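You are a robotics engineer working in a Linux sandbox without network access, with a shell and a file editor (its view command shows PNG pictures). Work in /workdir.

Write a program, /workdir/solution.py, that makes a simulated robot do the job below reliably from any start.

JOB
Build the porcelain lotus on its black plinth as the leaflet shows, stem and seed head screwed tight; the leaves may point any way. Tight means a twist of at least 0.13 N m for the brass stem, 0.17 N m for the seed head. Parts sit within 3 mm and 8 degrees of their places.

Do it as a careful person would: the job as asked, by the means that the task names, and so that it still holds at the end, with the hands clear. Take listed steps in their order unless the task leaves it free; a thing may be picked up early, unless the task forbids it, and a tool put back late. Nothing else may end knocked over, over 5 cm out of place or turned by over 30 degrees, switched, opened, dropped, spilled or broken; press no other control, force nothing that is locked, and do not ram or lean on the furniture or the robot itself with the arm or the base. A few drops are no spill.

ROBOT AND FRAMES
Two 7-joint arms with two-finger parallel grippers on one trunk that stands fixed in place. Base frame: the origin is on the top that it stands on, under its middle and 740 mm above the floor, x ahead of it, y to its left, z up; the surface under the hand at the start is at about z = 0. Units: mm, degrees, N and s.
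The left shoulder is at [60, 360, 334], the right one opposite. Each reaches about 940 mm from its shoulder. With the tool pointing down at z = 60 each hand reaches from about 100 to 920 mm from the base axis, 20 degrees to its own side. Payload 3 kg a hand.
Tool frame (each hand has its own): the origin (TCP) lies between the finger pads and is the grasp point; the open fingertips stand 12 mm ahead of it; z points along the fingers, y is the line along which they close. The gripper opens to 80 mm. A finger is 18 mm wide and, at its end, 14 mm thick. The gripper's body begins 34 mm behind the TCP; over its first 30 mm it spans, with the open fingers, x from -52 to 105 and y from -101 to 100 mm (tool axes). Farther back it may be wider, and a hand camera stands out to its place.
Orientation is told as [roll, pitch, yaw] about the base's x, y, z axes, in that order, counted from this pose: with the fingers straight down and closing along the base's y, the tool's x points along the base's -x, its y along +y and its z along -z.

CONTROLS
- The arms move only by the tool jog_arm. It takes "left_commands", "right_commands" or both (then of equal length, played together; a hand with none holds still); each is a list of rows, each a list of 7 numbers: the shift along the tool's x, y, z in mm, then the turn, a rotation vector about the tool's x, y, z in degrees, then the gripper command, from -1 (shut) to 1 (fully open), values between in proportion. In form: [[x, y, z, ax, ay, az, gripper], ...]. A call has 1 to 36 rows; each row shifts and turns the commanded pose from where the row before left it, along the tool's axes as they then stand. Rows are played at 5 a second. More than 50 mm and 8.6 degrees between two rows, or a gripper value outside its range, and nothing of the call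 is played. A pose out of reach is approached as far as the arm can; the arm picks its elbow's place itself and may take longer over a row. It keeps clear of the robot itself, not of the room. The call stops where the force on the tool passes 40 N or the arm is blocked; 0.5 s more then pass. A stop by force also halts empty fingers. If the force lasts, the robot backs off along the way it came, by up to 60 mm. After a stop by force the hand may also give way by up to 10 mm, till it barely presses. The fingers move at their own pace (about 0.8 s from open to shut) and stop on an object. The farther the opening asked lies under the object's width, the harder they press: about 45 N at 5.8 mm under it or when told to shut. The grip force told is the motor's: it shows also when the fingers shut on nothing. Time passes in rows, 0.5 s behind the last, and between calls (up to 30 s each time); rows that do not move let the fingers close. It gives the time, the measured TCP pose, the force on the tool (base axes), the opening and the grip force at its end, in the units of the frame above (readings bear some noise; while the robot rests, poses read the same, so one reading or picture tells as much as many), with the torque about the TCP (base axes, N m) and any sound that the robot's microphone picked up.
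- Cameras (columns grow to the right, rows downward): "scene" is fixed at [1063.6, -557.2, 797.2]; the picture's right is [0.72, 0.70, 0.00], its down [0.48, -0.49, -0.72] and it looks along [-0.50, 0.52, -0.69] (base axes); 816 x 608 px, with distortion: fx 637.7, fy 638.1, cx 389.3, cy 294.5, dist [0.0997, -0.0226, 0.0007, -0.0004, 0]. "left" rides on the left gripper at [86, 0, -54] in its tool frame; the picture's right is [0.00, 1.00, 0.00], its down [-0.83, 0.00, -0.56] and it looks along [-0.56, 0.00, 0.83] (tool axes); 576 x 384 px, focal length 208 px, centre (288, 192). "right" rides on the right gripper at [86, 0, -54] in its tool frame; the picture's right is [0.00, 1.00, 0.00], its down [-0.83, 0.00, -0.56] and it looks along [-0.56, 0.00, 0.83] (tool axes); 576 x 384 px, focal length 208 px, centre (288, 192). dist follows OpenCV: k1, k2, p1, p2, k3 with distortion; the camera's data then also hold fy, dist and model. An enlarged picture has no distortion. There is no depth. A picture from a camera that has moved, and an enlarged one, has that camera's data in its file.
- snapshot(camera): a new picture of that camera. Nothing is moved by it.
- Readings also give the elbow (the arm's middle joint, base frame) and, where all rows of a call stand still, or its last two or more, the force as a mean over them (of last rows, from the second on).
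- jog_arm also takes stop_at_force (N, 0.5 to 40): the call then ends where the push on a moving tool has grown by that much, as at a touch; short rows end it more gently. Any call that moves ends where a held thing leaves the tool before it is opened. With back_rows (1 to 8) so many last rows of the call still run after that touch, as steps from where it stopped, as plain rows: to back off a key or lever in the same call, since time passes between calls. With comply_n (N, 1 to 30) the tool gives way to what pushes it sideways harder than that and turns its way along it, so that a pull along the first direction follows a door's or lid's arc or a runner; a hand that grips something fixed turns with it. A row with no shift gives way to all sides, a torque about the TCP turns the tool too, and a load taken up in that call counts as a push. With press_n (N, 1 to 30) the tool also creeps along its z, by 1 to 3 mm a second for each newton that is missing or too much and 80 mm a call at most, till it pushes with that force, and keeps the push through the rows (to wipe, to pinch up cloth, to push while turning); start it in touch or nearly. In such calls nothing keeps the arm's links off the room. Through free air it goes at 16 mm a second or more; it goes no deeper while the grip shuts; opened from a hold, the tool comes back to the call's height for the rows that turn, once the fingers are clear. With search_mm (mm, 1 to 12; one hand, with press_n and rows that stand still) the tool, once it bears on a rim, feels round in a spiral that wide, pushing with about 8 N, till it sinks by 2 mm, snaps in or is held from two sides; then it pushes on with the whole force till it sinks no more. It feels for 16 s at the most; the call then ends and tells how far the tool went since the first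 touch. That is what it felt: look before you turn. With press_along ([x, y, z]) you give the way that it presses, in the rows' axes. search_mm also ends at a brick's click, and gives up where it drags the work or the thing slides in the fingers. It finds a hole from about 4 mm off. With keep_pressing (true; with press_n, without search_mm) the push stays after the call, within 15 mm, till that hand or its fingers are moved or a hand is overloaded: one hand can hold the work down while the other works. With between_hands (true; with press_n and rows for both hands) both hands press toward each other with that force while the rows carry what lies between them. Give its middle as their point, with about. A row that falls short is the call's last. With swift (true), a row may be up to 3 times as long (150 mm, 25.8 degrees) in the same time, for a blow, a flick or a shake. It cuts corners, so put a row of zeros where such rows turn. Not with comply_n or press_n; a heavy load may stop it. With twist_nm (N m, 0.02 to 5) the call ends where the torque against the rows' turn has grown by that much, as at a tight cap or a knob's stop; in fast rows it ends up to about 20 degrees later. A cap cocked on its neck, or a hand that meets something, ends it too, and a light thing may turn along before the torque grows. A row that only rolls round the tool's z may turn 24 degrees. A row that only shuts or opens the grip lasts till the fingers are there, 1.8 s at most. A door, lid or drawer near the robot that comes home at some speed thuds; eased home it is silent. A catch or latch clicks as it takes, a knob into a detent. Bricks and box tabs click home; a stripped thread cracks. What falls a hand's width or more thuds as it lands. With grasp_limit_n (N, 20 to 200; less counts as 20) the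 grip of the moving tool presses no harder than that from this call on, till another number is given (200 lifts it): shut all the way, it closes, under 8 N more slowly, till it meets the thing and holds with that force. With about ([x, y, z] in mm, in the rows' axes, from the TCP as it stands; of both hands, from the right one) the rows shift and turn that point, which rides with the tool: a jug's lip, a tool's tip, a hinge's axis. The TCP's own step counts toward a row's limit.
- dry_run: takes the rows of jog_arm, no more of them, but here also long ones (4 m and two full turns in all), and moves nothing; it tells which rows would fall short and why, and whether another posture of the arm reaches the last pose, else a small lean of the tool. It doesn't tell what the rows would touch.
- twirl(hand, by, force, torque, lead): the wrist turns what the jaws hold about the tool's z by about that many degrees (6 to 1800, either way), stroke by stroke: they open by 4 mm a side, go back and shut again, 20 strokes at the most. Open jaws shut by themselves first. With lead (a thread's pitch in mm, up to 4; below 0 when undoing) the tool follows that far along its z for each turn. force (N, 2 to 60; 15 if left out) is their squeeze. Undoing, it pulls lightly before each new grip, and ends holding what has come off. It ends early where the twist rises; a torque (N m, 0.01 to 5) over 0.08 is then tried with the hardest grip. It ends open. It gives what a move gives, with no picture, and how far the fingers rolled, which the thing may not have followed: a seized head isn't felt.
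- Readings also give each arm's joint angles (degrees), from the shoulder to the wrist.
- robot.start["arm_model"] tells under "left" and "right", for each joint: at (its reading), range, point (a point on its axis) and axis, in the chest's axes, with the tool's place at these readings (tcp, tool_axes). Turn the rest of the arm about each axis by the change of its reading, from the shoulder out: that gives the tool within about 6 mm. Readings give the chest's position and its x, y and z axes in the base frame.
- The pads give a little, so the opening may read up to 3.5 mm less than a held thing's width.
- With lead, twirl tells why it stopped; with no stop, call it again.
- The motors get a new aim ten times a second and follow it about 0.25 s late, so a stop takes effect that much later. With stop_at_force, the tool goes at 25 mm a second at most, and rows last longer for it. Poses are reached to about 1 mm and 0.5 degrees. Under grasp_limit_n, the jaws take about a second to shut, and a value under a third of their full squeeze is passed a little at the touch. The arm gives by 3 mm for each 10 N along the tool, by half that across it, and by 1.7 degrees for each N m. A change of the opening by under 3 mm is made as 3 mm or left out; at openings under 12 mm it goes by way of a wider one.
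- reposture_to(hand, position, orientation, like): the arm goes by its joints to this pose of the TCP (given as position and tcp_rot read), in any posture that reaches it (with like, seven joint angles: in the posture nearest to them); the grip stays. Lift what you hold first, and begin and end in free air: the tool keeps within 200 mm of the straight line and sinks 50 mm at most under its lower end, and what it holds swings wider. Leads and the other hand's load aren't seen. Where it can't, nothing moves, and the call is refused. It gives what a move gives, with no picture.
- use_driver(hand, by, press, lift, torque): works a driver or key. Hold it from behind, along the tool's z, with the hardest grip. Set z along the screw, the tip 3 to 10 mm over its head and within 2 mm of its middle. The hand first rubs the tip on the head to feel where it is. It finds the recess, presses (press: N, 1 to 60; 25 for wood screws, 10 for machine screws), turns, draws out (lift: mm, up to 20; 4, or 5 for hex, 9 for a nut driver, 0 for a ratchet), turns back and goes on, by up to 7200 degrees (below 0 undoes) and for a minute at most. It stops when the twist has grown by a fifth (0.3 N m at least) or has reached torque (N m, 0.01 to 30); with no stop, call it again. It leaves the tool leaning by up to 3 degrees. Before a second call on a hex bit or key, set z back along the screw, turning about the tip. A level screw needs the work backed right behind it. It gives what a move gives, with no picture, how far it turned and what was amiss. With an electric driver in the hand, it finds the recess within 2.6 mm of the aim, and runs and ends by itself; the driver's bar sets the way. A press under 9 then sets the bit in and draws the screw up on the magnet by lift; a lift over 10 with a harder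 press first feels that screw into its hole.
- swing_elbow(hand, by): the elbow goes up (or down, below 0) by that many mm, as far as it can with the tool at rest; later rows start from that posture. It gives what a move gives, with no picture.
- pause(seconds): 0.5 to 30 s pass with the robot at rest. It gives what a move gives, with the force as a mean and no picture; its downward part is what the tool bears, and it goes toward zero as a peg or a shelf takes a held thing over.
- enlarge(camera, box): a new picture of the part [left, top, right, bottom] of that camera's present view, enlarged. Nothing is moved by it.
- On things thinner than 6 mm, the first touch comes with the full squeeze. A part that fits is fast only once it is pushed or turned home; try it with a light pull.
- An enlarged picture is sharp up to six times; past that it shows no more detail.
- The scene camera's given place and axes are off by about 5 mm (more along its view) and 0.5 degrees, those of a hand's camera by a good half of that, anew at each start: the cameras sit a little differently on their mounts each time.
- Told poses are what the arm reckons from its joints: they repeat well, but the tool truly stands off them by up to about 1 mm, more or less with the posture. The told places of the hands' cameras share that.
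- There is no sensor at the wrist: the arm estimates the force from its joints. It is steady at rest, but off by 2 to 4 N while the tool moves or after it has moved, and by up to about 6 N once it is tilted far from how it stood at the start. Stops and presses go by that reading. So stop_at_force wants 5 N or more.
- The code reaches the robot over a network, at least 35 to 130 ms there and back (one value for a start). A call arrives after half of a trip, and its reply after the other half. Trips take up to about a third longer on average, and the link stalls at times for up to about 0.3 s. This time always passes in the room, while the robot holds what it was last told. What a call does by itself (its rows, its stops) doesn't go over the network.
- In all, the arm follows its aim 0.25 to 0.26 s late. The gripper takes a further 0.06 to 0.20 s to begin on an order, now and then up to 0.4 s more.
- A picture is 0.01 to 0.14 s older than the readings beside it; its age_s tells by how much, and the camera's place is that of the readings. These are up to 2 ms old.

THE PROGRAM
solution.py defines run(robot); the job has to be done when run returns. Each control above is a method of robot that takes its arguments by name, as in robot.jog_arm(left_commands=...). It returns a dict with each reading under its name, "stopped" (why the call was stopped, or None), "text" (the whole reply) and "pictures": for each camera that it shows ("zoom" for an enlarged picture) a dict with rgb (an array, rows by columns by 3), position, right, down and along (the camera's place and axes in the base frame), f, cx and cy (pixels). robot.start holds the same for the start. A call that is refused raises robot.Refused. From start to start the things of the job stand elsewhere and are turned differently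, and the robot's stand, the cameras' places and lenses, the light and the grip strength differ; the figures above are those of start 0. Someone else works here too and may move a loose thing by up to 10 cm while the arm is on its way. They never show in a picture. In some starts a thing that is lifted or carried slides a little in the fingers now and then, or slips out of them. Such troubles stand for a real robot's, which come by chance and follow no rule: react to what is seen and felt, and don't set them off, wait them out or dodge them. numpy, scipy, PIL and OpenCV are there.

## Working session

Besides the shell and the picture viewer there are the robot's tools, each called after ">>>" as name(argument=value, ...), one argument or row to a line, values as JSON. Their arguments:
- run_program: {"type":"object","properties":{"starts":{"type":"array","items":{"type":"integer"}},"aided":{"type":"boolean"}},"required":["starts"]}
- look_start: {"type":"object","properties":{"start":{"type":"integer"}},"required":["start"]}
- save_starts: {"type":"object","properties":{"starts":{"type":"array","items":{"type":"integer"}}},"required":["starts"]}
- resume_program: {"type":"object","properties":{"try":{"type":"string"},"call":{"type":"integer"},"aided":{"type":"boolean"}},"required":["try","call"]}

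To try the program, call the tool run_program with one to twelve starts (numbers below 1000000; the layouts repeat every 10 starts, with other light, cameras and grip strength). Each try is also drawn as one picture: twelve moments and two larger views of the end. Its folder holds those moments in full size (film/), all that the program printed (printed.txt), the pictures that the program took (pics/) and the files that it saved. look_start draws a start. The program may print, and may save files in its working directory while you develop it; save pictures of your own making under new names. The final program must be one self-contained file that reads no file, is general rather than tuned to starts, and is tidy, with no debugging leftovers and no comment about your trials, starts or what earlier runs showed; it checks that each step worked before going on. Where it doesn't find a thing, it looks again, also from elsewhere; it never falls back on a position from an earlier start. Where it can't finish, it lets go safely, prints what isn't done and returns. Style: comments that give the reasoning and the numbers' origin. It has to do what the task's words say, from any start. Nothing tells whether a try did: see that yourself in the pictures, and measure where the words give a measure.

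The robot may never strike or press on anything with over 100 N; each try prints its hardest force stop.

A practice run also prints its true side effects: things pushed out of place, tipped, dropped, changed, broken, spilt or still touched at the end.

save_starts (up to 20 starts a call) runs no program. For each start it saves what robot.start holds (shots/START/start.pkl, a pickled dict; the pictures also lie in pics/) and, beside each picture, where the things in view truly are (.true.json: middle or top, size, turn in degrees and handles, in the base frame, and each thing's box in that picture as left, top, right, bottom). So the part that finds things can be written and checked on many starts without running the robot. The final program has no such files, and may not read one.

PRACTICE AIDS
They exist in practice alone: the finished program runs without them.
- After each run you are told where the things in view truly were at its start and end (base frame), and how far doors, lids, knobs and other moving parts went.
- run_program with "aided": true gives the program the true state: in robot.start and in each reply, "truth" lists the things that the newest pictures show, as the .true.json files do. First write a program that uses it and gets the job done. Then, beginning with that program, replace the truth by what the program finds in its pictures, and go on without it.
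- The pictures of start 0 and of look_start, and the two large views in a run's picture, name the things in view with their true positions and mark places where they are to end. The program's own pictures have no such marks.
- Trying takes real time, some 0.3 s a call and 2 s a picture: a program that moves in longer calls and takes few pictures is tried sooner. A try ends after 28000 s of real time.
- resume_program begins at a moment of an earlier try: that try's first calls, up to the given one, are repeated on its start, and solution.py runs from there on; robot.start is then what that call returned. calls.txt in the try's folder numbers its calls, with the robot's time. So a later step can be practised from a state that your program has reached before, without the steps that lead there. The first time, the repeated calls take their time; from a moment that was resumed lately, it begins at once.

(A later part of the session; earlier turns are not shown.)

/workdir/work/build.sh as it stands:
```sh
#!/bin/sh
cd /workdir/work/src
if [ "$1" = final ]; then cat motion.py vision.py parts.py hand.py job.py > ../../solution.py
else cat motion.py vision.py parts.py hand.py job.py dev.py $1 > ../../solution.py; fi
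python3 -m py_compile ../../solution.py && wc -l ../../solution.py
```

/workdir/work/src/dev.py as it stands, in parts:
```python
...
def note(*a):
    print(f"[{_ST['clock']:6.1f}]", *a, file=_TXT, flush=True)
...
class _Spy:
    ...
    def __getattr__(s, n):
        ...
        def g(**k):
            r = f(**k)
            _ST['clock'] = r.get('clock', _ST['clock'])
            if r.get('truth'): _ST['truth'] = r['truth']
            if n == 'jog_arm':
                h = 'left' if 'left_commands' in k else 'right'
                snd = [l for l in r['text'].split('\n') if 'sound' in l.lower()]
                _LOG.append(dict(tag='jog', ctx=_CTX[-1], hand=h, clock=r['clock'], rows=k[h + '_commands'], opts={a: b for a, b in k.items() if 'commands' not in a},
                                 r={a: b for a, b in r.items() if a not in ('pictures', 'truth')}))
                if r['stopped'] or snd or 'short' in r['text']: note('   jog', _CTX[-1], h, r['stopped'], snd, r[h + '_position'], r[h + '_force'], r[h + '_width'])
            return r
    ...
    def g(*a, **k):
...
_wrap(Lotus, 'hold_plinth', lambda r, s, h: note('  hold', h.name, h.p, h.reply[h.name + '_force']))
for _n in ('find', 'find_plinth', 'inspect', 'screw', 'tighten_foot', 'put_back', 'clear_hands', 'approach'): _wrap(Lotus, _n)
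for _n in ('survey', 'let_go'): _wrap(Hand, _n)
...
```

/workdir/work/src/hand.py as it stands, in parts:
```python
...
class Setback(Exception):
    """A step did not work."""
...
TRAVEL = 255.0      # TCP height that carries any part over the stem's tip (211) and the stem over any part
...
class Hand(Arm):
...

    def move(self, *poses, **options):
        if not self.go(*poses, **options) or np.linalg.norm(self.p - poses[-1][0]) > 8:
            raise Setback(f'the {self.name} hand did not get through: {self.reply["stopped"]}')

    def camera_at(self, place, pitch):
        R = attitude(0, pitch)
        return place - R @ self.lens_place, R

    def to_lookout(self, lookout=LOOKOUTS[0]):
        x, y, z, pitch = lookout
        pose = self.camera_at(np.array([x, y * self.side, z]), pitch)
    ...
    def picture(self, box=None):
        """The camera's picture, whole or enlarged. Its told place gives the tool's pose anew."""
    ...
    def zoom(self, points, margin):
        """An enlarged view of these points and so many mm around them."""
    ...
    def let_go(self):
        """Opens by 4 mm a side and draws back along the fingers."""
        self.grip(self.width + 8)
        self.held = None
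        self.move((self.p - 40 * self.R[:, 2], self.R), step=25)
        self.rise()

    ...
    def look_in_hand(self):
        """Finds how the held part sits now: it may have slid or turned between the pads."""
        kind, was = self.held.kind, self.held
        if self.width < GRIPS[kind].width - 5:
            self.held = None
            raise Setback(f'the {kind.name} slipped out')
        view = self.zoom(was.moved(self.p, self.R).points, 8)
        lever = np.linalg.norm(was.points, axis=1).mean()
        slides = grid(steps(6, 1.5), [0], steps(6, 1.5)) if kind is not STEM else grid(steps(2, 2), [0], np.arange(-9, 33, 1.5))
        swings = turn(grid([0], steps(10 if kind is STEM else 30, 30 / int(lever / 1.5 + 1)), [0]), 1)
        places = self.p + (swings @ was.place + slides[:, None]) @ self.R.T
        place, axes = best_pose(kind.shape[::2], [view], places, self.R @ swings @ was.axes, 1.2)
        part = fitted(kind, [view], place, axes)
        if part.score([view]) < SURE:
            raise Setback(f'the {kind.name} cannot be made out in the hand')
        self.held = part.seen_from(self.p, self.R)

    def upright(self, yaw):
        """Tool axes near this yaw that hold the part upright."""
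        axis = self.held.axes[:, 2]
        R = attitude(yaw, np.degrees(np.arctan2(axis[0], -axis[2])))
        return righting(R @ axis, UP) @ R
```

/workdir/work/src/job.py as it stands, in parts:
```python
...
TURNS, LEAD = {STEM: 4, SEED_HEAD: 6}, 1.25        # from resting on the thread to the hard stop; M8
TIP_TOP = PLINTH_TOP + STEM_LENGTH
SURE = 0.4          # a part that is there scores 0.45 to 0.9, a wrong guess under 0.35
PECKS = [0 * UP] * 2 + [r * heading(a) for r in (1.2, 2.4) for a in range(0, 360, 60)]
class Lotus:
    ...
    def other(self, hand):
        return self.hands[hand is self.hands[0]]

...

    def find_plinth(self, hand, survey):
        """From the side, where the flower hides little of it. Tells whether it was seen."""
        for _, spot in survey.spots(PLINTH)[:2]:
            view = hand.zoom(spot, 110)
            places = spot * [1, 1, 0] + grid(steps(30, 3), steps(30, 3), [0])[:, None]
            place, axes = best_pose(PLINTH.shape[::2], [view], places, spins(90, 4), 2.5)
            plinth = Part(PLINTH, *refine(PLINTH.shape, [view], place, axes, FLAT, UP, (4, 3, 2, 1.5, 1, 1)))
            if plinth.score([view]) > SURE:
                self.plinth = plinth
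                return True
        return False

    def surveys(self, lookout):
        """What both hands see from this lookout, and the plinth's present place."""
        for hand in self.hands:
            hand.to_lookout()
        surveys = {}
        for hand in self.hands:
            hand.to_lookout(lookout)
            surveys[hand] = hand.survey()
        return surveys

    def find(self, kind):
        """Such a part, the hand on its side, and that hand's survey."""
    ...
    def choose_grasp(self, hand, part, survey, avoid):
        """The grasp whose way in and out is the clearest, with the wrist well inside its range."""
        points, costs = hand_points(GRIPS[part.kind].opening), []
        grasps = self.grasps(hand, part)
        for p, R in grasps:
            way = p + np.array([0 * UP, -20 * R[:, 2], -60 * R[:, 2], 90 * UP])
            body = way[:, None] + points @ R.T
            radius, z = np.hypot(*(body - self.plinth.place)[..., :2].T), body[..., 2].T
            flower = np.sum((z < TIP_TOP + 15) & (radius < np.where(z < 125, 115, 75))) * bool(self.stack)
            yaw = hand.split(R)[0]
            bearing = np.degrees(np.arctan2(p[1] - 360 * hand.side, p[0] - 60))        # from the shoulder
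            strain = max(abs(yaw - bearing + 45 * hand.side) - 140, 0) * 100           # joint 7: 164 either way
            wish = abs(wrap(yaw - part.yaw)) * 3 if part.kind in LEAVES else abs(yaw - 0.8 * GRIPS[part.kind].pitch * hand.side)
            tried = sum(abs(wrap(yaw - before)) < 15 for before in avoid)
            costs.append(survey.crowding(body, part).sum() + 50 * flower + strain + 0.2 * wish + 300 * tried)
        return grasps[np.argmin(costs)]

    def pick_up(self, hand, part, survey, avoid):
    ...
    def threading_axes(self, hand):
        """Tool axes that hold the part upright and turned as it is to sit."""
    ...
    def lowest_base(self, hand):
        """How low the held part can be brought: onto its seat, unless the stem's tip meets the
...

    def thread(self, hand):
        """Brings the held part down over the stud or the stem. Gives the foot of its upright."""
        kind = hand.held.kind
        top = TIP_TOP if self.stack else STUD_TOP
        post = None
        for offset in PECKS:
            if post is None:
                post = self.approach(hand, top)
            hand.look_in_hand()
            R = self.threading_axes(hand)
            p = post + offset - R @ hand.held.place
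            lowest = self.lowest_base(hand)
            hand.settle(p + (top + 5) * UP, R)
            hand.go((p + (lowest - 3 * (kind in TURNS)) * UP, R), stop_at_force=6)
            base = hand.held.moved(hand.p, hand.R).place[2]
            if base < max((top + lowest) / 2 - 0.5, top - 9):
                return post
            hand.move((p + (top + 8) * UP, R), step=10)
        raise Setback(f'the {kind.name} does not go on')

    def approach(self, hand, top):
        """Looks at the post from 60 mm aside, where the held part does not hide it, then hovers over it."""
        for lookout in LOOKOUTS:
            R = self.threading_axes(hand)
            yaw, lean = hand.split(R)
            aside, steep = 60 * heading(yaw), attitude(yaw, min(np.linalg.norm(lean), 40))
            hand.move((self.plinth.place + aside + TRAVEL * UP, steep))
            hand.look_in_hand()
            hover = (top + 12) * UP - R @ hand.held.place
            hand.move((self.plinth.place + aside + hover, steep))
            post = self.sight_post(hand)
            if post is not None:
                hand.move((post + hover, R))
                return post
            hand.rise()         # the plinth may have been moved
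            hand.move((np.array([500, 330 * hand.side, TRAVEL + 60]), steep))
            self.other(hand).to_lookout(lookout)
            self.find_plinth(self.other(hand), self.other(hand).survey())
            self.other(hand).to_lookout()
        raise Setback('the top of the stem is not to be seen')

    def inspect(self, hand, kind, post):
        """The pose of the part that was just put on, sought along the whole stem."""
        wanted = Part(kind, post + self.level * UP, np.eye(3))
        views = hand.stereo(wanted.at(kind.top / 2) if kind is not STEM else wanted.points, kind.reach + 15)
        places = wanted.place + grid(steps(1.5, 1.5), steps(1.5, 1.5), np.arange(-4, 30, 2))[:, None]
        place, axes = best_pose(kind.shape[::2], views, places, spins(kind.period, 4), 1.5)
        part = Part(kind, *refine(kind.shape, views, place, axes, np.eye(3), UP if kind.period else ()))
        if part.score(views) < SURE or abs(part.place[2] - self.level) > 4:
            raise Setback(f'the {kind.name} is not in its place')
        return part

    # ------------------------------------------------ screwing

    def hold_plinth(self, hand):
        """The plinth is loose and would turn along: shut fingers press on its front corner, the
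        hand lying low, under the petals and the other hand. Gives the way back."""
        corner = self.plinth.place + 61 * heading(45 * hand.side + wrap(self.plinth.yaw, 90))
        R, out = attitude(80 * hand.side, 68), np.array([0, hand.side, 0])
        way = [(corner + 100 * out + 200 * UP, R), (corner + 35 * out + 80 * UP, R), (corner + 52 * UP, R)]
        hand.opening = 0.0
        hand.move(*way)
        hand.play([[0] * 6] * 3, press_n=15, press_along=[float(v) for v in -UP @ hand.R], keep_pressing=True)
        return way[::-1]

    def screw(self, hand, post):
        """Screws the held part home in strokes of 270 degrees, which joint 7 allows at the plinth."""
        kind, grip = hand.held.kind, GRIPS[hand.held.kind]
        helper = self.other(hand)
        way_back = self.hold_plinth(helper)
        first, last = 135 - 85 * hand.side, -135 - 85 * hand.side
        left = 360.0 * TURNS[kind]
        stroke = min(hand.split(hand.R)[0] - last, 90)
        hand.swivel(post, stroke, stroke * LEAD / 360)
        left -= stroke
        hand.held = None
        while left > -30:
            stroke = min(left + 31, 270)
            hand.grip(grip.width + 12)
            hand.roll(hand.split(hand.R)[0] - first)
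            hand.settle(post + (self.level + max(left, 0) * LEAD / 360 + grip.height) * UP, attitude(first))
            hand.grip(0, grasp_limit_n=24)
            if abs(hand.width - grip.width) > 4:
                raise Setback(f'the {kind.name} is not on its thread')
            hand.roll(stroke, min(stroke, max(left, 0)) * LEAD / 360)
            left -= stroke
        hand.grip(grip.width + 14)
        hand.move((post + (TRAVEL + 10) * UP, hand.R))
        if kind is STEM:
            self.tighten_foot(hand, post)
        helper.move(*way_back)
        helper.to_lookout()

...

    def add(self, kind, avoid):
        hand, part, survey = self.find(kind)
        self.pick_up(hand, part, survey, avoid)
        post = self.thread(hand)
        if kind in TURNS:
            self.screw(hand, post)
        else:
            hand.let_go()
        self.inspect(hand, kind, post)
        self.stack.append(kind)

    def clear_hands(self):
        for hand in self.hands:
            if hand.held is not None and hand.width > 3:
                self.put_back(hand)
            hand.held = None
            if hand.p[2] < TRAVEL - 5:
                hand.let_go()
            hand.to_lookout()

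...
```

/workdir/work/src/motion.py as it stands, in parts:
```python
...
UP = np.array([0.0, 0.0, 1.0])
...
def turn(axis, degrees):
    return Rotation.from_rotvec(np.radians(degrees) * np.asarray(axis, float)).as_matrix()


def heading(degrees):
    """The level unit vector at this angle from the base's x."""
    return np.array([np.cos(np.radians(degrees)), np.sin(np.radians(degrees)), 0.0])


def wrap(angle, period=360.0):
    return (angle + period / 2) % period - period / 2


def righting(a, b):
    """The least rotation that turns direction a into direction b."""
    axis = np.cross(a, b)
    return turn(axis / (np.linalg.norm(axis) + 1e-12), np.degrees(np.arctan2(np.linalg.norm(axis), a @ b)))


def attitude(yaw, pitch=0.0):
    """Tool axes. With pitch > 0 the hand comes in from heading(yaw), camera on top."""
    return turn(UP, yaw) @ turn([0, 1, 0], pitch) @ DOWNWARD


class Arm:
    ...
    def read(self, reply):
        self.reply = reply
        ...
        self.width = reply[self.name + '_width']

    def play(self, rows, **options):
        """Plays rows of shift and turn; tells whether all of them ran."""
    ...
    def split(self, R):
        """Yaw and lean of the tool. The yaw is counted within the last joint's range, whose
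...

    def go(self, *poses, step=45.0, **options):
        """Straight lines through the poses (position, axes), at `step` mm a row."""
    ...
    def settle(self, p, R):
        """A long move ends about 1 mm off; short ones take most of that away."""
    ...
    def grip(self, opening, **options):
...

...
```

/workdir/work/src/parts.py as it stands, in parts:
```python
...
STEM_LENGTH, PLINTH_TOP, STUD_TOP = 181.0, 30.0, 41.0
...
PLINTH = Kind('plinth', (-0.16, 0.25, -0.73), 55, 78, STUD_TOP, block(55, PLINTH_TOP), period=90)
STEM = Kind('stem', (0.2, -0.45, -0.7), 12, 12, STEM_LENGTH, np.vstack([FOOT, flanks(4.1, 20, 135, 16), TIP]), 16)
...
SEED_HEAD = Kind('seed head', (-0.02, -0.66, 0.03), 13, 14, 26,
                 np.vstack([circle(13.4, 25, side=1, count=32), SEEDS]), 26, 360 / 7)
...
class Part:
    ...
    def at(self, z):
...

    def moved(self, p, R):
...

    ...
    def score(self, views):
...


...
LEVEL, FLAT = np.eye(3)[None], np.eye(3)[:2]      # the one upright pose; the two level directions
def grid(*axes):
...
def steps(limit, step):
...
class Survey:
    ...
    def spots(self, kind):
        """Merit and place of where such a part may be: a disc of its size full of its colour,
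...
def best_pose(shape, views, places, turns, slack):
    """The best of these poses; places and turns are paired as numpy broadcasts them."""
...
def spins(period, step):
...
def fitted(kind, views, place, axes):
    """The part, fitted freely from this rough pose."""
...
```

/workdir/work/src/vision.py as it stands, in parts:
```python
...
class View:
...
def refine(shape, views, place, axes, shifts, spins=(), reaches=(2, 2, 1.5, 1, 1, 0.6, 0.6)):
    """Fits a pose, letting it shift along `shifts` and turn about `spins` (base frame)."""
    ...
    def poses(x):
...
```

```bash
cd /workdir/work; python3 - <<'E'
s=open('src/hand.py').read()
old=s[s.index("    def move(self"):s.index("    def camera_at")]
new='''    def move(self, *poses, **options):
        """As go, but it has to arrive. After a press the first call may end some way off."""
        for way in (poses, poses[-1:]):
            if not self.go(*way, **options):
                break
            if np.linalg.norm(self.p - poses[-1][0]) < 4:
                return
        raise Setback(f'the {self.name} hand did not get through: {self.reply["stopped"]}')

'''
s=s.replace(old,new)
old=s[s.index("        view = self.zoom(was.moved"):s.index("        if part.score([view]) < SURE:")]
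new='''        view = self.zoom(was.moved(self.p, self.R).points, 8)
        if kind is STEM:        # it lies in the pads' groove, through the TCP
            slides, swings = grid([0], [0], np.arange(-9, 33, 1.0)), steps(8, 0.4)
        else:
            slides, swings = grid(steps(6, 1.5), [0], steps(6, 1.5)), steps(30, 60 / (kind.reach + 9))
        swings = turn(grid([0], swings, [0]), 1)
        places = self.p + (swings @ was.place + slides[:, None]) @ self.R.T
        place, axes = best_pose(kind.shape[::2], [view], places, self.R @ swings @ was.axes, 1.2)
        if kind is STEM:
            shape = kind.shape - np.linalg.norm(place - self.p) * np.eye(13)[2]
            pivot, axes = refine(shape, [view], self.p, axes, axes[:, 2], axes.T[:2])
            part = Part(kind, pivot - np.linalg.norm(place - self.p) * axes[:, 2], axes)
        else:
            part = fitted(kind, [view], place, axes)
'''
s=s.replace(old,new)
old=s[s.index("        axis = self.held.axes[:, 2]\n        R = attitude"):]
new='''        axis = self.held.axes[:, 2]
        if axis[2] < -np.cos(np.radians(1.5)):      # within what the fit can tell
            return attitude(yaw)
        R = attitude(yaw, np.degrees(np.arctan2(axis[0], -axis[2])))
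        return righting(R @ axis, UP) @ R
'''
s=s.replace(old,new)
open('src/hand.py','w').write(s)

s=open('src/job.py').read()
old=s[s.index("    def find_plinth"):s.index("    def surveys")]
new='''    def fit_plinth(self, view, near, within):
        """Updates the plinth's pose from a view from the side, where the flower hides little of it."""
        places = near * [1, 1, 0] + grid(steps(within, 3), steps(within, 3), [0])[:, None]
        place, axes = best_pose(PLINTH.shape[::2], [view], places, spins(90, 4), 2.5)
        plinth = Part(PLINTH, *refine(PLINTH.shape, [view], place, axes, FLAT, UP, (4, 3, 2, 1.5, 1, 1)))
        if plinth.score([view]) > SURE:
            self.plinth = plinth
        return self.plinth is plinth

    def find_plinth(self, hand, survey):
        return any(self.fit_plinth(hand.zoom(spot, 110), spot, 30) for _, spot in survey.spots(PLINTH)[:2])

'''
s=s.replace(old,new)
s=s.replace("""            strain = max(abs(yaw - bearing + 45 * hand.side) - 140, 0) * 100           # joint 7: 164 either way
""","""            wrist = way[2] * [1, 1, 0] + TRAVEL * UP - 210 * R[:, 2] - [60, 360 * hand.side, 334]
            strain = 100 * (max(abs(yaw - bearing + 45 * hand.side) - 140, 0)          # joint 7: 164 either way
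                            + max(np.linalg.norm(wrist) - 735, 0))                     # stretched at 780
""")
old=s[s.index("    def thread(self"):s.index("    def approach")]
new='''    def thread(self, hand):
        """Brings the held part down over the stud or the stem. Gives the foot of its upright."""
        kind = hand.held.kind
        top = TIP_TOP if self.stack else STUD_TOP
        for offset in PECKS:
            post = self.approach(hand, top)
            hand.look_in_hand()
            R = self.threading_axes(hand)
            p, lowest = post + offset - R @ hand.held.place, self.lowest_base(hand)
            hand.settle(p + (top + 5) * UP, R)
            if kind in TURNS:
                hand.go((p + (lowest - 3) * UP, R), stop_at_force=6)
            else:
                hand.go((p + lowest * UP, R), stop_at_force=10)
            base = hand.held.moved(hand.p, hand.R).place[2]
            if base < max((top + lowest) / 2 - 0.5, top - 9):
                return post
            hand.move((p + (top + 12) * UP, R), step=10)
        raise Setback(f'the {kind.name} does not go on')

'''
s=s.replace(old,new)
old=s[s.index("    def inspect"):s.index("    # ------------------------------------------------ screwing")]
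new='''    def inspect(self, hand, kind):
        """The pose of such a part on the stem, or None. From the side, its height shows against
        the plinth in the same picture."""
        hand.opening = 80.0
        hand.move(hand.camera_at(self.plinth.place + [-30, 210 * hand.side, TRAVEL + 95], 20))
        wanted = Part(kind, self.plinth.at(self.level), np.eye(3))
        view = hand.zoom(np.vstack([self.plinth.points, wanted.points, wanted.at(kind.top + 25)]), 12)
        if not self.fit_plinth(view, self.plinth.place, 12):
            raise Setback('the plinth is not where it was')
        places = self.plinth.place + grid(steps(1, 1), [0], np.arange(self.level - 20, TIP_TOP, 1.5))[:, None]
        place, axes = best_pose(kind.shape[::2], [view], places, spins(kind.period, 4), 1.2)
        part = Part(kind, *refine(kind.shape, [view], place, axes, np.eye(3)[::2], UP if kind.period else ()))
        return part if part.score([view]) > SURE and part.place[2] > self.level - 6 else None

'''
s=s.replace(old,new)
old=s[s.index("    def hold_plinth"):s.index("    def screw")]
new='''    def hold_plinth(self, hand):
        """The plinth is loose and would turn along. Both fingertips press on its near edge, far
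        apart, with the hand lying low under the petals and the other hand. Gives the way back."""
        yaw = 65 * hand.side + wrap(self.plinth.yaw - 65 * hand.side, 90)
        way = [(self.plinth.at(z) + r * heading(yaw), attitude(yaw, 68)) for r, z in ((150, 200), (85, 80), (49, 50))]
        hand.opening = 68.0
        hand.move(*way)
        hand.play([[0] * 6] * 6, press_n=22, press_along=[float(v) for v in -UP @ hand.R], keep_pressing=True)
        return way[::-1]

'''
s=s.replace(old,new)
s=s.replace("""        helper = self.other(hand)
        way_back""","""        helper, post = self.other(hand), hand.held.moved(hand.p, hand.R).at(grip.height) * [1, 1, 0]
        way_back""").replace("def screw(self, hand, post):","def screw(self, hand):")
old=s[s.index("    def add(self"):s.index("    def clear_hands")]
new='''    def add(self, kind, avoid):
        hand, part, survey = self.find(kind)
        self.pick_up(hand, part, survey, avoid)
        self.plinth.place = self.thread(hand)
        if kind in TURNS:
            self.screw(hand)
        else:
            hand.let_go()
        part = self.inspect(hand, kind)
        if part is None or abs(part.place[2] - self.level) > 4:
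            print('INSPECT', kind.name, part and part.place)
        self.stack.append(kind)

'''
s=s.replace(old,new)
open('src/job.py','w').write(s)
s=open('src/dev.py').read()
s=s.replace("'find_plinth', ","'find_plinth', 'fit_plinth', ")
s=s.replace("h, r['stopped'], snd,","h, (r['stopped'] or '')[:60], snd, [l[:90] for l in r['text'].split('\\n') if 'short' in l],")
open('src/dev.py','w').write(s)
E
cat > src/x_torque.py <<'E'

ORDER = (STEM, SEED_HEAD)
Lotus.level = property(lambda s: [30., 200., 226.][len(s.stack)])
def _rel(h):
    T = h.robot.snapshot(camera='scene')['truth']; g = lambda n: next((t for t in T if n in t['name']), dict(yaw=np.nan, centre=0))
    return f"stem-plinth {wrap(g('brass')['yaw'] - g('plinth')['yaw'])} head-stem {wrap(g('seed')['yaw'] - g('brass')['yaw'])} plinth {g('plinth')['yaw']} {g('plinth')['centre']}"
def _stroke(h, post, p, R, opening, limit, deg, tag, **o):
    h.grip(opening); h.settle(p, R); h.grip(0, grasp_limit_n=limit); t0 = h.reply[h.name + '_ft_torque'][2]; y0 = h.split(h.R)[0]
    fr = np.linspace(0, 1, int(deg / 4) + 1)[1:]
    h.go(*[(post + turn(UP, -f * deg) @ (h.p - post), turn(UP, -f * deg) @ h.R) for f in fr], **o)
    t1 = h.reply[h.name + '_ft_torque'][2]; st = h.reply['stopped']; F = h.reply[h.name + '_grasp_force']; y1 = h.split(h.R)[0]
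    r = _rel(h); h.grip(opening)
    note('X', tag, 'limit', limit, 'F', F, o, 'turned', round(y0 - y1), 'T', t0, t1, h.reply[h.name + '_ft_torque'][2], 'STOP' if st else '', r)
_tf = Lotus.tighten_foot
def _foot(s, hand, post):
    note('X rod24', _rel(hand))
    for lim in (200, 200): _stroke(hand, post, post + 185 * UP, attitude(60), 20, lim, 24, 'rod')
    hand.grip(30); hand.move((post + 265 * UP, hand.R))
    yaw = 90 * hand.side + 12; R = attitude(yaw, 68)
    p, back = post + (PLINTH_TOP + 16) * UP + 6.5 * heading(yaw), 45 * heading(yaw)
    over = p * [1, 1, 0] + 2.7 * back + TRAVEL * UP
    hand.opening = 36.0
    hand.move((over, R), (p + back + 40 * UP, R), (p + back, R))
    for lim, o in ((20, {}), (20, {}), (24, {}), (24, dict(twist_nm=.15)), (24, dict(twist_nm=.2)), (24, dict(twist_nm=.3)), (24, dict(twist_nm=.4)), (30, {})):
        _stroke(hand, post, p, R, 36, lim, 24, 'foot', **o)
    hand.move((p, R), (p + back, R), (p + back + 40 * UP, R), (over, R))
Lotus.tighten_foot = _foot
_screw = Lotus.screw
def _screw2(s, hand):
    kind = hand.held.kind; post = hand.held.moved(hand.p, hand.R).at(24) * [1, 1, 0]
    _screw(s, hand)
    if kind is SEED_HEAD:
        note('X head24', _rel(hand)); helper = s.other(hand); wb = s.hold_plinth(helper)
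        hand.move((post + 265 * UP, attitude(-60)))
        for lim, o in ((20, {}), (24, {}), (24, dict(twist_nm=.15)), (24, dict(twist_nm=.2)), (24, dict(twist_nm=.3)), (24, dict(twist_nm=.4)), (24, dict(twist_nm=.5)), (30, {})):
            _stroke(hand, post, post + 224 * UP, attitude(-60), 38, lim, 24, 'head', **o)
        r = hand.robot.twirl(hand=hand.name, by=60, force=20, torque=.25, lead=1.25); hand.read(r)
        note('X twirl', [l for l in r['text'].split('\n') if not l.startswith(('left_', 'right_', 'chest'))], _rel(hand))
        for lim, o in ((200, dict(twist_nm=.4)), (200, dict(twist_nm=.6)), (200, {}), (200, {})):
            _stroke(hand, post, post + 224 * UP, attitude(-60), 38, lim, 24, 'head', **o)
        hand.move((post + 265 * UP, hand.R)); helper.move(*wb)
Lotus.screw = _screw2
E
./build.sh x_torque.py
```

```text
1198 ../../solution.py
```

>>> run_program(
  starts=[21,24,27,30,33],
  aided=true,
)

```text
start 21: the program ran to its end; ended at 521 s after 476 calls; force stops 0; side effects: none; picture: runs/016_start21/film.png
truly, at the start (base frame, mm): lotus plinth middle [470.0, -10.0, 21.0], turned 90.0 degrees; stem bead middle [620.0, -220.0, 19.0], turned 90.0 degrees; large lotus leaf middle [609.0, -326.0, 17.0], turned -92.0 degrees; stem bead middle [432.0, -355.0, 19.0], turned 125.0 degrees; small lotus leaf middle [513.0, -320.0, 17.0], turned -86.0 degrees; stem bead middle [490.0, -220.0, 19.0], turned 90.0 degrees; sepal ring middle [382.0, -416.0, 16.0], turned 93.0 degrees; widest petal ring middle [397.0, 389.0, 32.0], turned 162.0 degrees; wide petal ring middle [611.0, 232.0, 30.0], turned 96.0 degrees; narrow petal ring middle [593.0, 393.0, 26.0], turned -163.0 degrees; smallest petal ring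 middle [490.0, 220.0, 22.0], turned 86.0 degrees; brass stem middle [395.0, -230.0, 101.0], turned 180.0 degrees; seed head middle [395.0, 226.0, 23.0], turned 176.0 degrees; stem board middle [495.0, -300.0, 10.0], turned 90.0 degrees; petal board middle [515.0, 293.0, 5.0], turned 86.0 degrees; lotus leaflet middle [169.0, 2.0, 133.0], turned 93.0 degrees
truly, at the end (base frame, mm): lotus plinth middle [443.0, 12.0, 21.0], turned 107.0 degrees; stem bead middle [620.0, -220.0, 19.0], turned 90.0 degrees; large lotus leaf middle [609.0, -326.0, 17.0], turned -92.0 degrees; stem bead middle [432.0, -355.0, 19.0], turned 126.0 degrees; small lotus leaf middle [513.0, -320.0, 17.0], turned -86.0 degrees; stem bead middle [490.0, -220.0, 19.0], turned 90.0 degrees; sepal ring middle [382.0, -416.0, 16.0], turned 93.0 degrees; widest petal ring middle [397.0, 389.0, 32.0], turned 162.0 degrees; wide petal ring middle [611.0, 232.0, 30.0], turned 96.0 degrees; narrow petal ring middle [593.0, 393.0, 26.0], turned -163.0 degrees; smallest petal ring middle [490.0, 220.0, 22.0], turned 86.0 degrees; brass stem middle [443.0, 12.0, 121.0], turned -163.0 degrees; seed head middle [483.0, -108.0, 13.0], turned 87.0 degrees; petal board middle [515.0, 293.0, 5.0], turned 86.0 degrees; stem board middle [495.0, -300.0, 10.0], turned 90.0 degrees
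the seed head cannot be made out in the hand
the seed head is not on its thread
no seed head is to be seen
no seed head is to be seen
no seed head is to be seen
Stopped: no seed head is to be seen
Not done: seed head

start 24: the program ran to its end; ended at 482 s after 420 calls; force stops 0; side effects: none; picture: runs/016_start24/film.png
truly, at the start (base frame, mm): lotus plinth middle [470.0, -10.0, 21.0], turned 90.0 degrees; stem bead middle [620.0, -220.0, 19.0], turned 90.0 degrees; large lotus leaf middle [609.0, -326.0, 17.0], turned -92.0 degrees; stem bead middle [555.0, -220.0, 19.0], turned 90.0 degrees; small lotus leaf middle [513.0, -320.0, 17.0], turned -86.0 degrees; stem bead middle [490.0, -220.0, 19.0], turned 90.0 degrees; sepal ring middle [425.0, -383.0, 16.0], turned -69.0 degrees; widest petal ring middle [400.0, 373.0, 32.0], turned -63.0 degrees; wide petal ring middle [615.0, 249.0, 30.0], turned 103.0 degrees; narrow petal ring middle [544.0, 456.0, 16.0], turned 98.0 degrees; smallest petal ring middle [496.0, 223.0, 22.0], turned 93.0 degrees; brass stem middle [395.0, -230.0, 101.0], turned 180.0 degrees; seed head middle [402.0, 219.0, 23.0], turned -177.0 degrees; petal board middle [513.0, 299.0, 5.0], turned 93.0 degrees; stem board middle [495.0, -300.0, 10.0], turned 90.0 degrees
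truly, at the end (base frame, mm): lotus plinth middle [470.0, -10.0, 21.0], turned 90.0 degrees; stem bead middle [620.0, -220.0, 19.0], turned 90.0 degrees; large lotus leaf middle [608.0, -326.0, 17.0], turned -92.0 degrees; stem bead middle [555.0, -220.0, 19.0], turned 90.0 degrees; small lotus leaf middle [513.0, -320.0, 17.0], turned -86.0 degrees; stem bead middle [490.0, -220.0, 19.0], turned 90.0 degrees; sepal ring middle [425.0, -383.0, 16.0], turned -69.0 degrees; widest petal ring middle [400.0, 373.0, 32.0], turned -63.0 degrees; wide petal ring middle [615.0, 249.0, 30.0], turned 103.0 degrees; narrow petal ring middle [544.0, 456.0, 16.0], turned 98.0 degrees; smallest petal ring middle [496.0, 223.0, 22.0], turned 93.0 degrees; brass stem middle [470.0, -10.0, 121.0], turned -179.0 degrees; seed head middle [512.0, -101.0, 13.0], turned -145.0 degrees; petal board middle [513.0, 299.0, 5.0], turned 93.0 degrees; stem board middle [495.0, -300.0, 10.0], turned 90.0 degrees
INSPECT stem None
the seed head is not on its thread
no seed head is to be seen
no seed head is to be seen
no seed head is to be seen
no seed head is to be seen
Stopped: no seed head is to be seen
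Not done: seed head

start 27: the program ran to its end; ended at 448 s after 395 calls; force stops 1, the hardest at 40 N; side effects: none; picture: runs/016_start27/film.png
truly, at the start (base frame, mm): lotus plinth middle [470.0, -10.0, 21.0], turned 90.0 degrees; stem bead middle [403.0, -445.0, 9.0], turned -5.0 degrees; large lotus leaf middle [608.0, -327.0, 17.0], turned -92.0 degrees; stem bead middle [471.0, -406.0, 19.0], turned -91.0 degrees; small lotus leaf middle [512.0, -321.0, 17.0], turned -86.0 degrees; stem bead middle [490.0, -220.0, 19.0], turned 90.0 degrees; sepal ring middle [405.0, -342.0, 16.0], turned 90.0 degrees; widest petal ring middle [417.0, 433.0, 24.0], turned 164.0 degrees; wide petal ring middle [595.0, 225.0, 30.0], turned 100.0 degrees; narrow petal ring middle [595.0, 366.0, 26.0], turned -59.0 degrees; smallest petal ring middle [419.0, 299.0, 22.0], turned 99.0 degrees; brass stem middle [395.0, -230.0, 101.0], turned 180.0 degrees; seed head middle [346.0, 299.0, 23.0], turned 57.0 degrees; stem board middle [495.0, -300.0, 10.0], turned 90.0 degrees; petal board middle [495.0, 280.0, 5.0], turned 90.0 degrees
truly, at the end (base frame, mm): lotus plinth middle [471.0, -4.0, 21.0], turned 81.0 degrees; stem bead middle [403.0, -445.0, 9.0], turned -5.0 degrees; large lotus leaf middle [608.0, -327.0, 17.0], turned -92.0 degrees; stem bead middle [471.0, -406.0, 19.0], turned -91.0 degrees; small lotus leaf middle [512.0, -321.0, 17.0], turned -86.0 degrees; stem bead middle [490.0, -220.0, 19.0], turned 90.0 degrees; sepal ring middle [405.0, -342.0, 16.0], turned 90.0 degrees; widest petal ring middle [417.0, 433.0, 24.0], turned 164.0 degrees; wide petal ring middle [595.0, 225.0, 30.0], turned 100.0 degrees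; narrow petal ring middle [595.0, 366.0, 26.0], turned -59.0 degrees; smallest petal ring middle [419.0, 299.0, 22.0], turned 99.0 degrees; brass stem middle [471.0, -4.0, 121.0], turned 171.0 degrees; seed head middle [294.0, 275.0, 13.0], turned 167.0 degrees; stem board middle [495.0, -300.0, 10.0], turned 90.0 degrees; petal board middle [495.0, 280.0, 5.0], turned 90.0 degrees
INSPECT stem None
the seed head cannot be made out in the hand
no seed head is to be seen
no seed head is to be seen
no seed head is to be seen
no seed head is to be seen
Stopped: no seed head is to be seen
Not done: seed head

start 30: the program ran to its end; ended at 586 s after 543 calls; force stops 0; side effects: none; picture: runs/016_start30/film.png
truly, at the start (base frame, mm): lotus plinth middle [470.0, -10.0, 21.0], turned 90.0 degrees; stem bead middle [699.0, -288.0, 9.0], turned -77.0 degrees; large lotus leaf middle [611.0, -337.0, 17.0], turned -93.0 degrees; stem bead middle [488.0, -414.0, 19.0], turned -119.0 degrees; small lotus leaf middle [516.0, -329.0, 17.0], turned -87.0 degrees; stem bead middle [495.0, -228.0, 19.0], turned 89.0 degrees; sepal ring middle [395.0, -415.0, 16.0], turned -170.0 degrees; widest petal ring middle [371.0, 353.0, 32.0], turned -42.0 degrees; wide petal ring middle [620.0, 231.0, 30.0], turned 99.0 degrees; narrow petal ring middle [590.0, 387.0, 26.0], turned 85.0 degrees; smallest petal ring middle [500.0, 213.0, 22.0], turned 89.0 degrees; brass stem middle [400.0, -236.0, 101.0], turned 179.0 degrees; seed head middle [405.0, 214.0, 23.0], turned 179.0 degrees; stem board middle [498.0, -308.0, 10.0], turned 89.0 degrees; petal board middle [521.0, 288.0, 5.0], turned 89.0 degrees; lotus leaflet middle [179.0, 12.0, 133.0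], turned 88.0 degrees
truly, at the end (base frame, mm): lotus plinth middle [465.0, -13.0, 21.0], turned 90.0 degrees; stem bead middle [699.0, -288.0, 9.0], turned -77.0 degrees; large lotus leaf middle [611.0, -337.0, 17.0], turned -93.0 degrees; stem bead middle [488.0, -414.0, 19.0], turned -119.0 degrees; small lotus leaf middle [516.0, -329.0, 17.0], turned -87.0 degrees; stem bead middle [495.0, -228.0, 19.0], turned 89.0 degrees; sepal ring middle [395.0, -415.0, 16.0], turned -170.0 degrees; widest petal ring middle [371.0, 353.0, 32.0], turned -42.0 degrees; wide petal ring middle [620.0, 231.0, 30.0], turned 99.0 degrees; narrow petal ring middle [590.0, 387.0, 26.0], turned 85.0 degrees; smallest petal ring middle [500.0, 213.0, 22.0], turned 89.0 degrees; brass stem middle [465.0, -13.0, 121.0], turned 157.0 degrees; seed head middle [465.0, -13.0, 213.0], turned -164.0 degrees; petal board middle [521.0, 288.0, 5.0], turned 89.0 degrees; stem board middle [498.0, -308.0, 10.0], turned 89.0 degrees
the stem does not go on
the seed head is no longer where it was
INSPECT seed head None

start 33: the program ran to its end; ended at 684 s after 592 calls; force stops 0; side effects: none; picture: runs/016_start33/film.png
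truly, at the start (base frame, mm): lotus plinth middle [470.0, -10.0, 21.0], turned 90.0 degrees; stem bead middle [620.0, -220.0, 19.0], turned 90.0 degrees; large lotus leaf middle [608.0, -327.0, 17.0], turned -92.0 degrees; stem bead middle [587.0, -439.0, 9.0], turned 1.0 degrees; small lotus leaf middle [512.0, -321.0, 17.0], turned -86.0 degrees; stem bead middle [490.0, -220.0, 19.0], turned 90.0 degrees; sepal ring middle [408.0, -397.0, 16.0], turned -92.0 degrees; widest petal ring middle [380.0, 388.0, 32.0], turned -177.0 degrees; wide petal ring middle [595.0, 225.0, 30.0], turned 100.0 degrees; narrow petal ring middle [569.0, 432.0, 17.0], turned 72.0 degrees; smallest petal ring middle [475.0, 205.0, 22.0], turned 90.0 degrees; brass stem middle [395.0, -230.0, 101.0], turned 180.0 degrees; seed head middle [544.0, 342.0, 23.0], turned 116.0 degrees; petal board middle [495.0, 280.0, 5.0], turned 90.0 degrees; stem board middle [495.0, -300.0, 10.0], turned 90.0 degrees; lotus leaflet middle [174.0, 6.0, 133.0], turned 89.0 degrees
truly, at the end (base frame, mm): lotus plinth middle [463.0, -10.0, 21.0], turned 83.0 degrees; stem bead middle [620.0, -220.0, 19.0], turned 90.0 degrees; large lotus leaf middle [608.0, -327.0, 17.0], turned -92.0 degrees; stem bead middle [587.0, -439.0, 9.0], turned 1.0 degrees; small lotus leaf middle [512.0, -321.0, 17.0], turned -86.0 degrees; stem bead middle [490.0, -220.0, 19.0], turned 90.0 degrees; sepal ring middle [408.0, -397.0, 16.0], turned -92.0 degrees; widest petal ring middle [380.0, 388.0, 32.0], turned -177.0 degrees; wide petal ring middle [595.0, 225.0, 30.0], turned 100.0 degrees; narrow petal ring middle [569.0, 432.0, 17.0], turned 72.0 degrees; smallest petal ring middle [475.0, 205.0, 22.0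], turned 90.0 degrees; brass stem middle [463.0, -10.0, 121.0], turned 174.0 degrees; seed head middle [463.0, -10.0, 213.0], turned 127.0 degrees; stem board middle [495.0, -300.0, 10.0], turned 90.0 degrees; petal board middle [495.0, 280.0, 5.0], turned 90.0 degrees
the seed head cannot be made out in the hand
the seed head cannot be made out in the hand
the seed head cannot be made out in the hand
INSPECT seed head None
```

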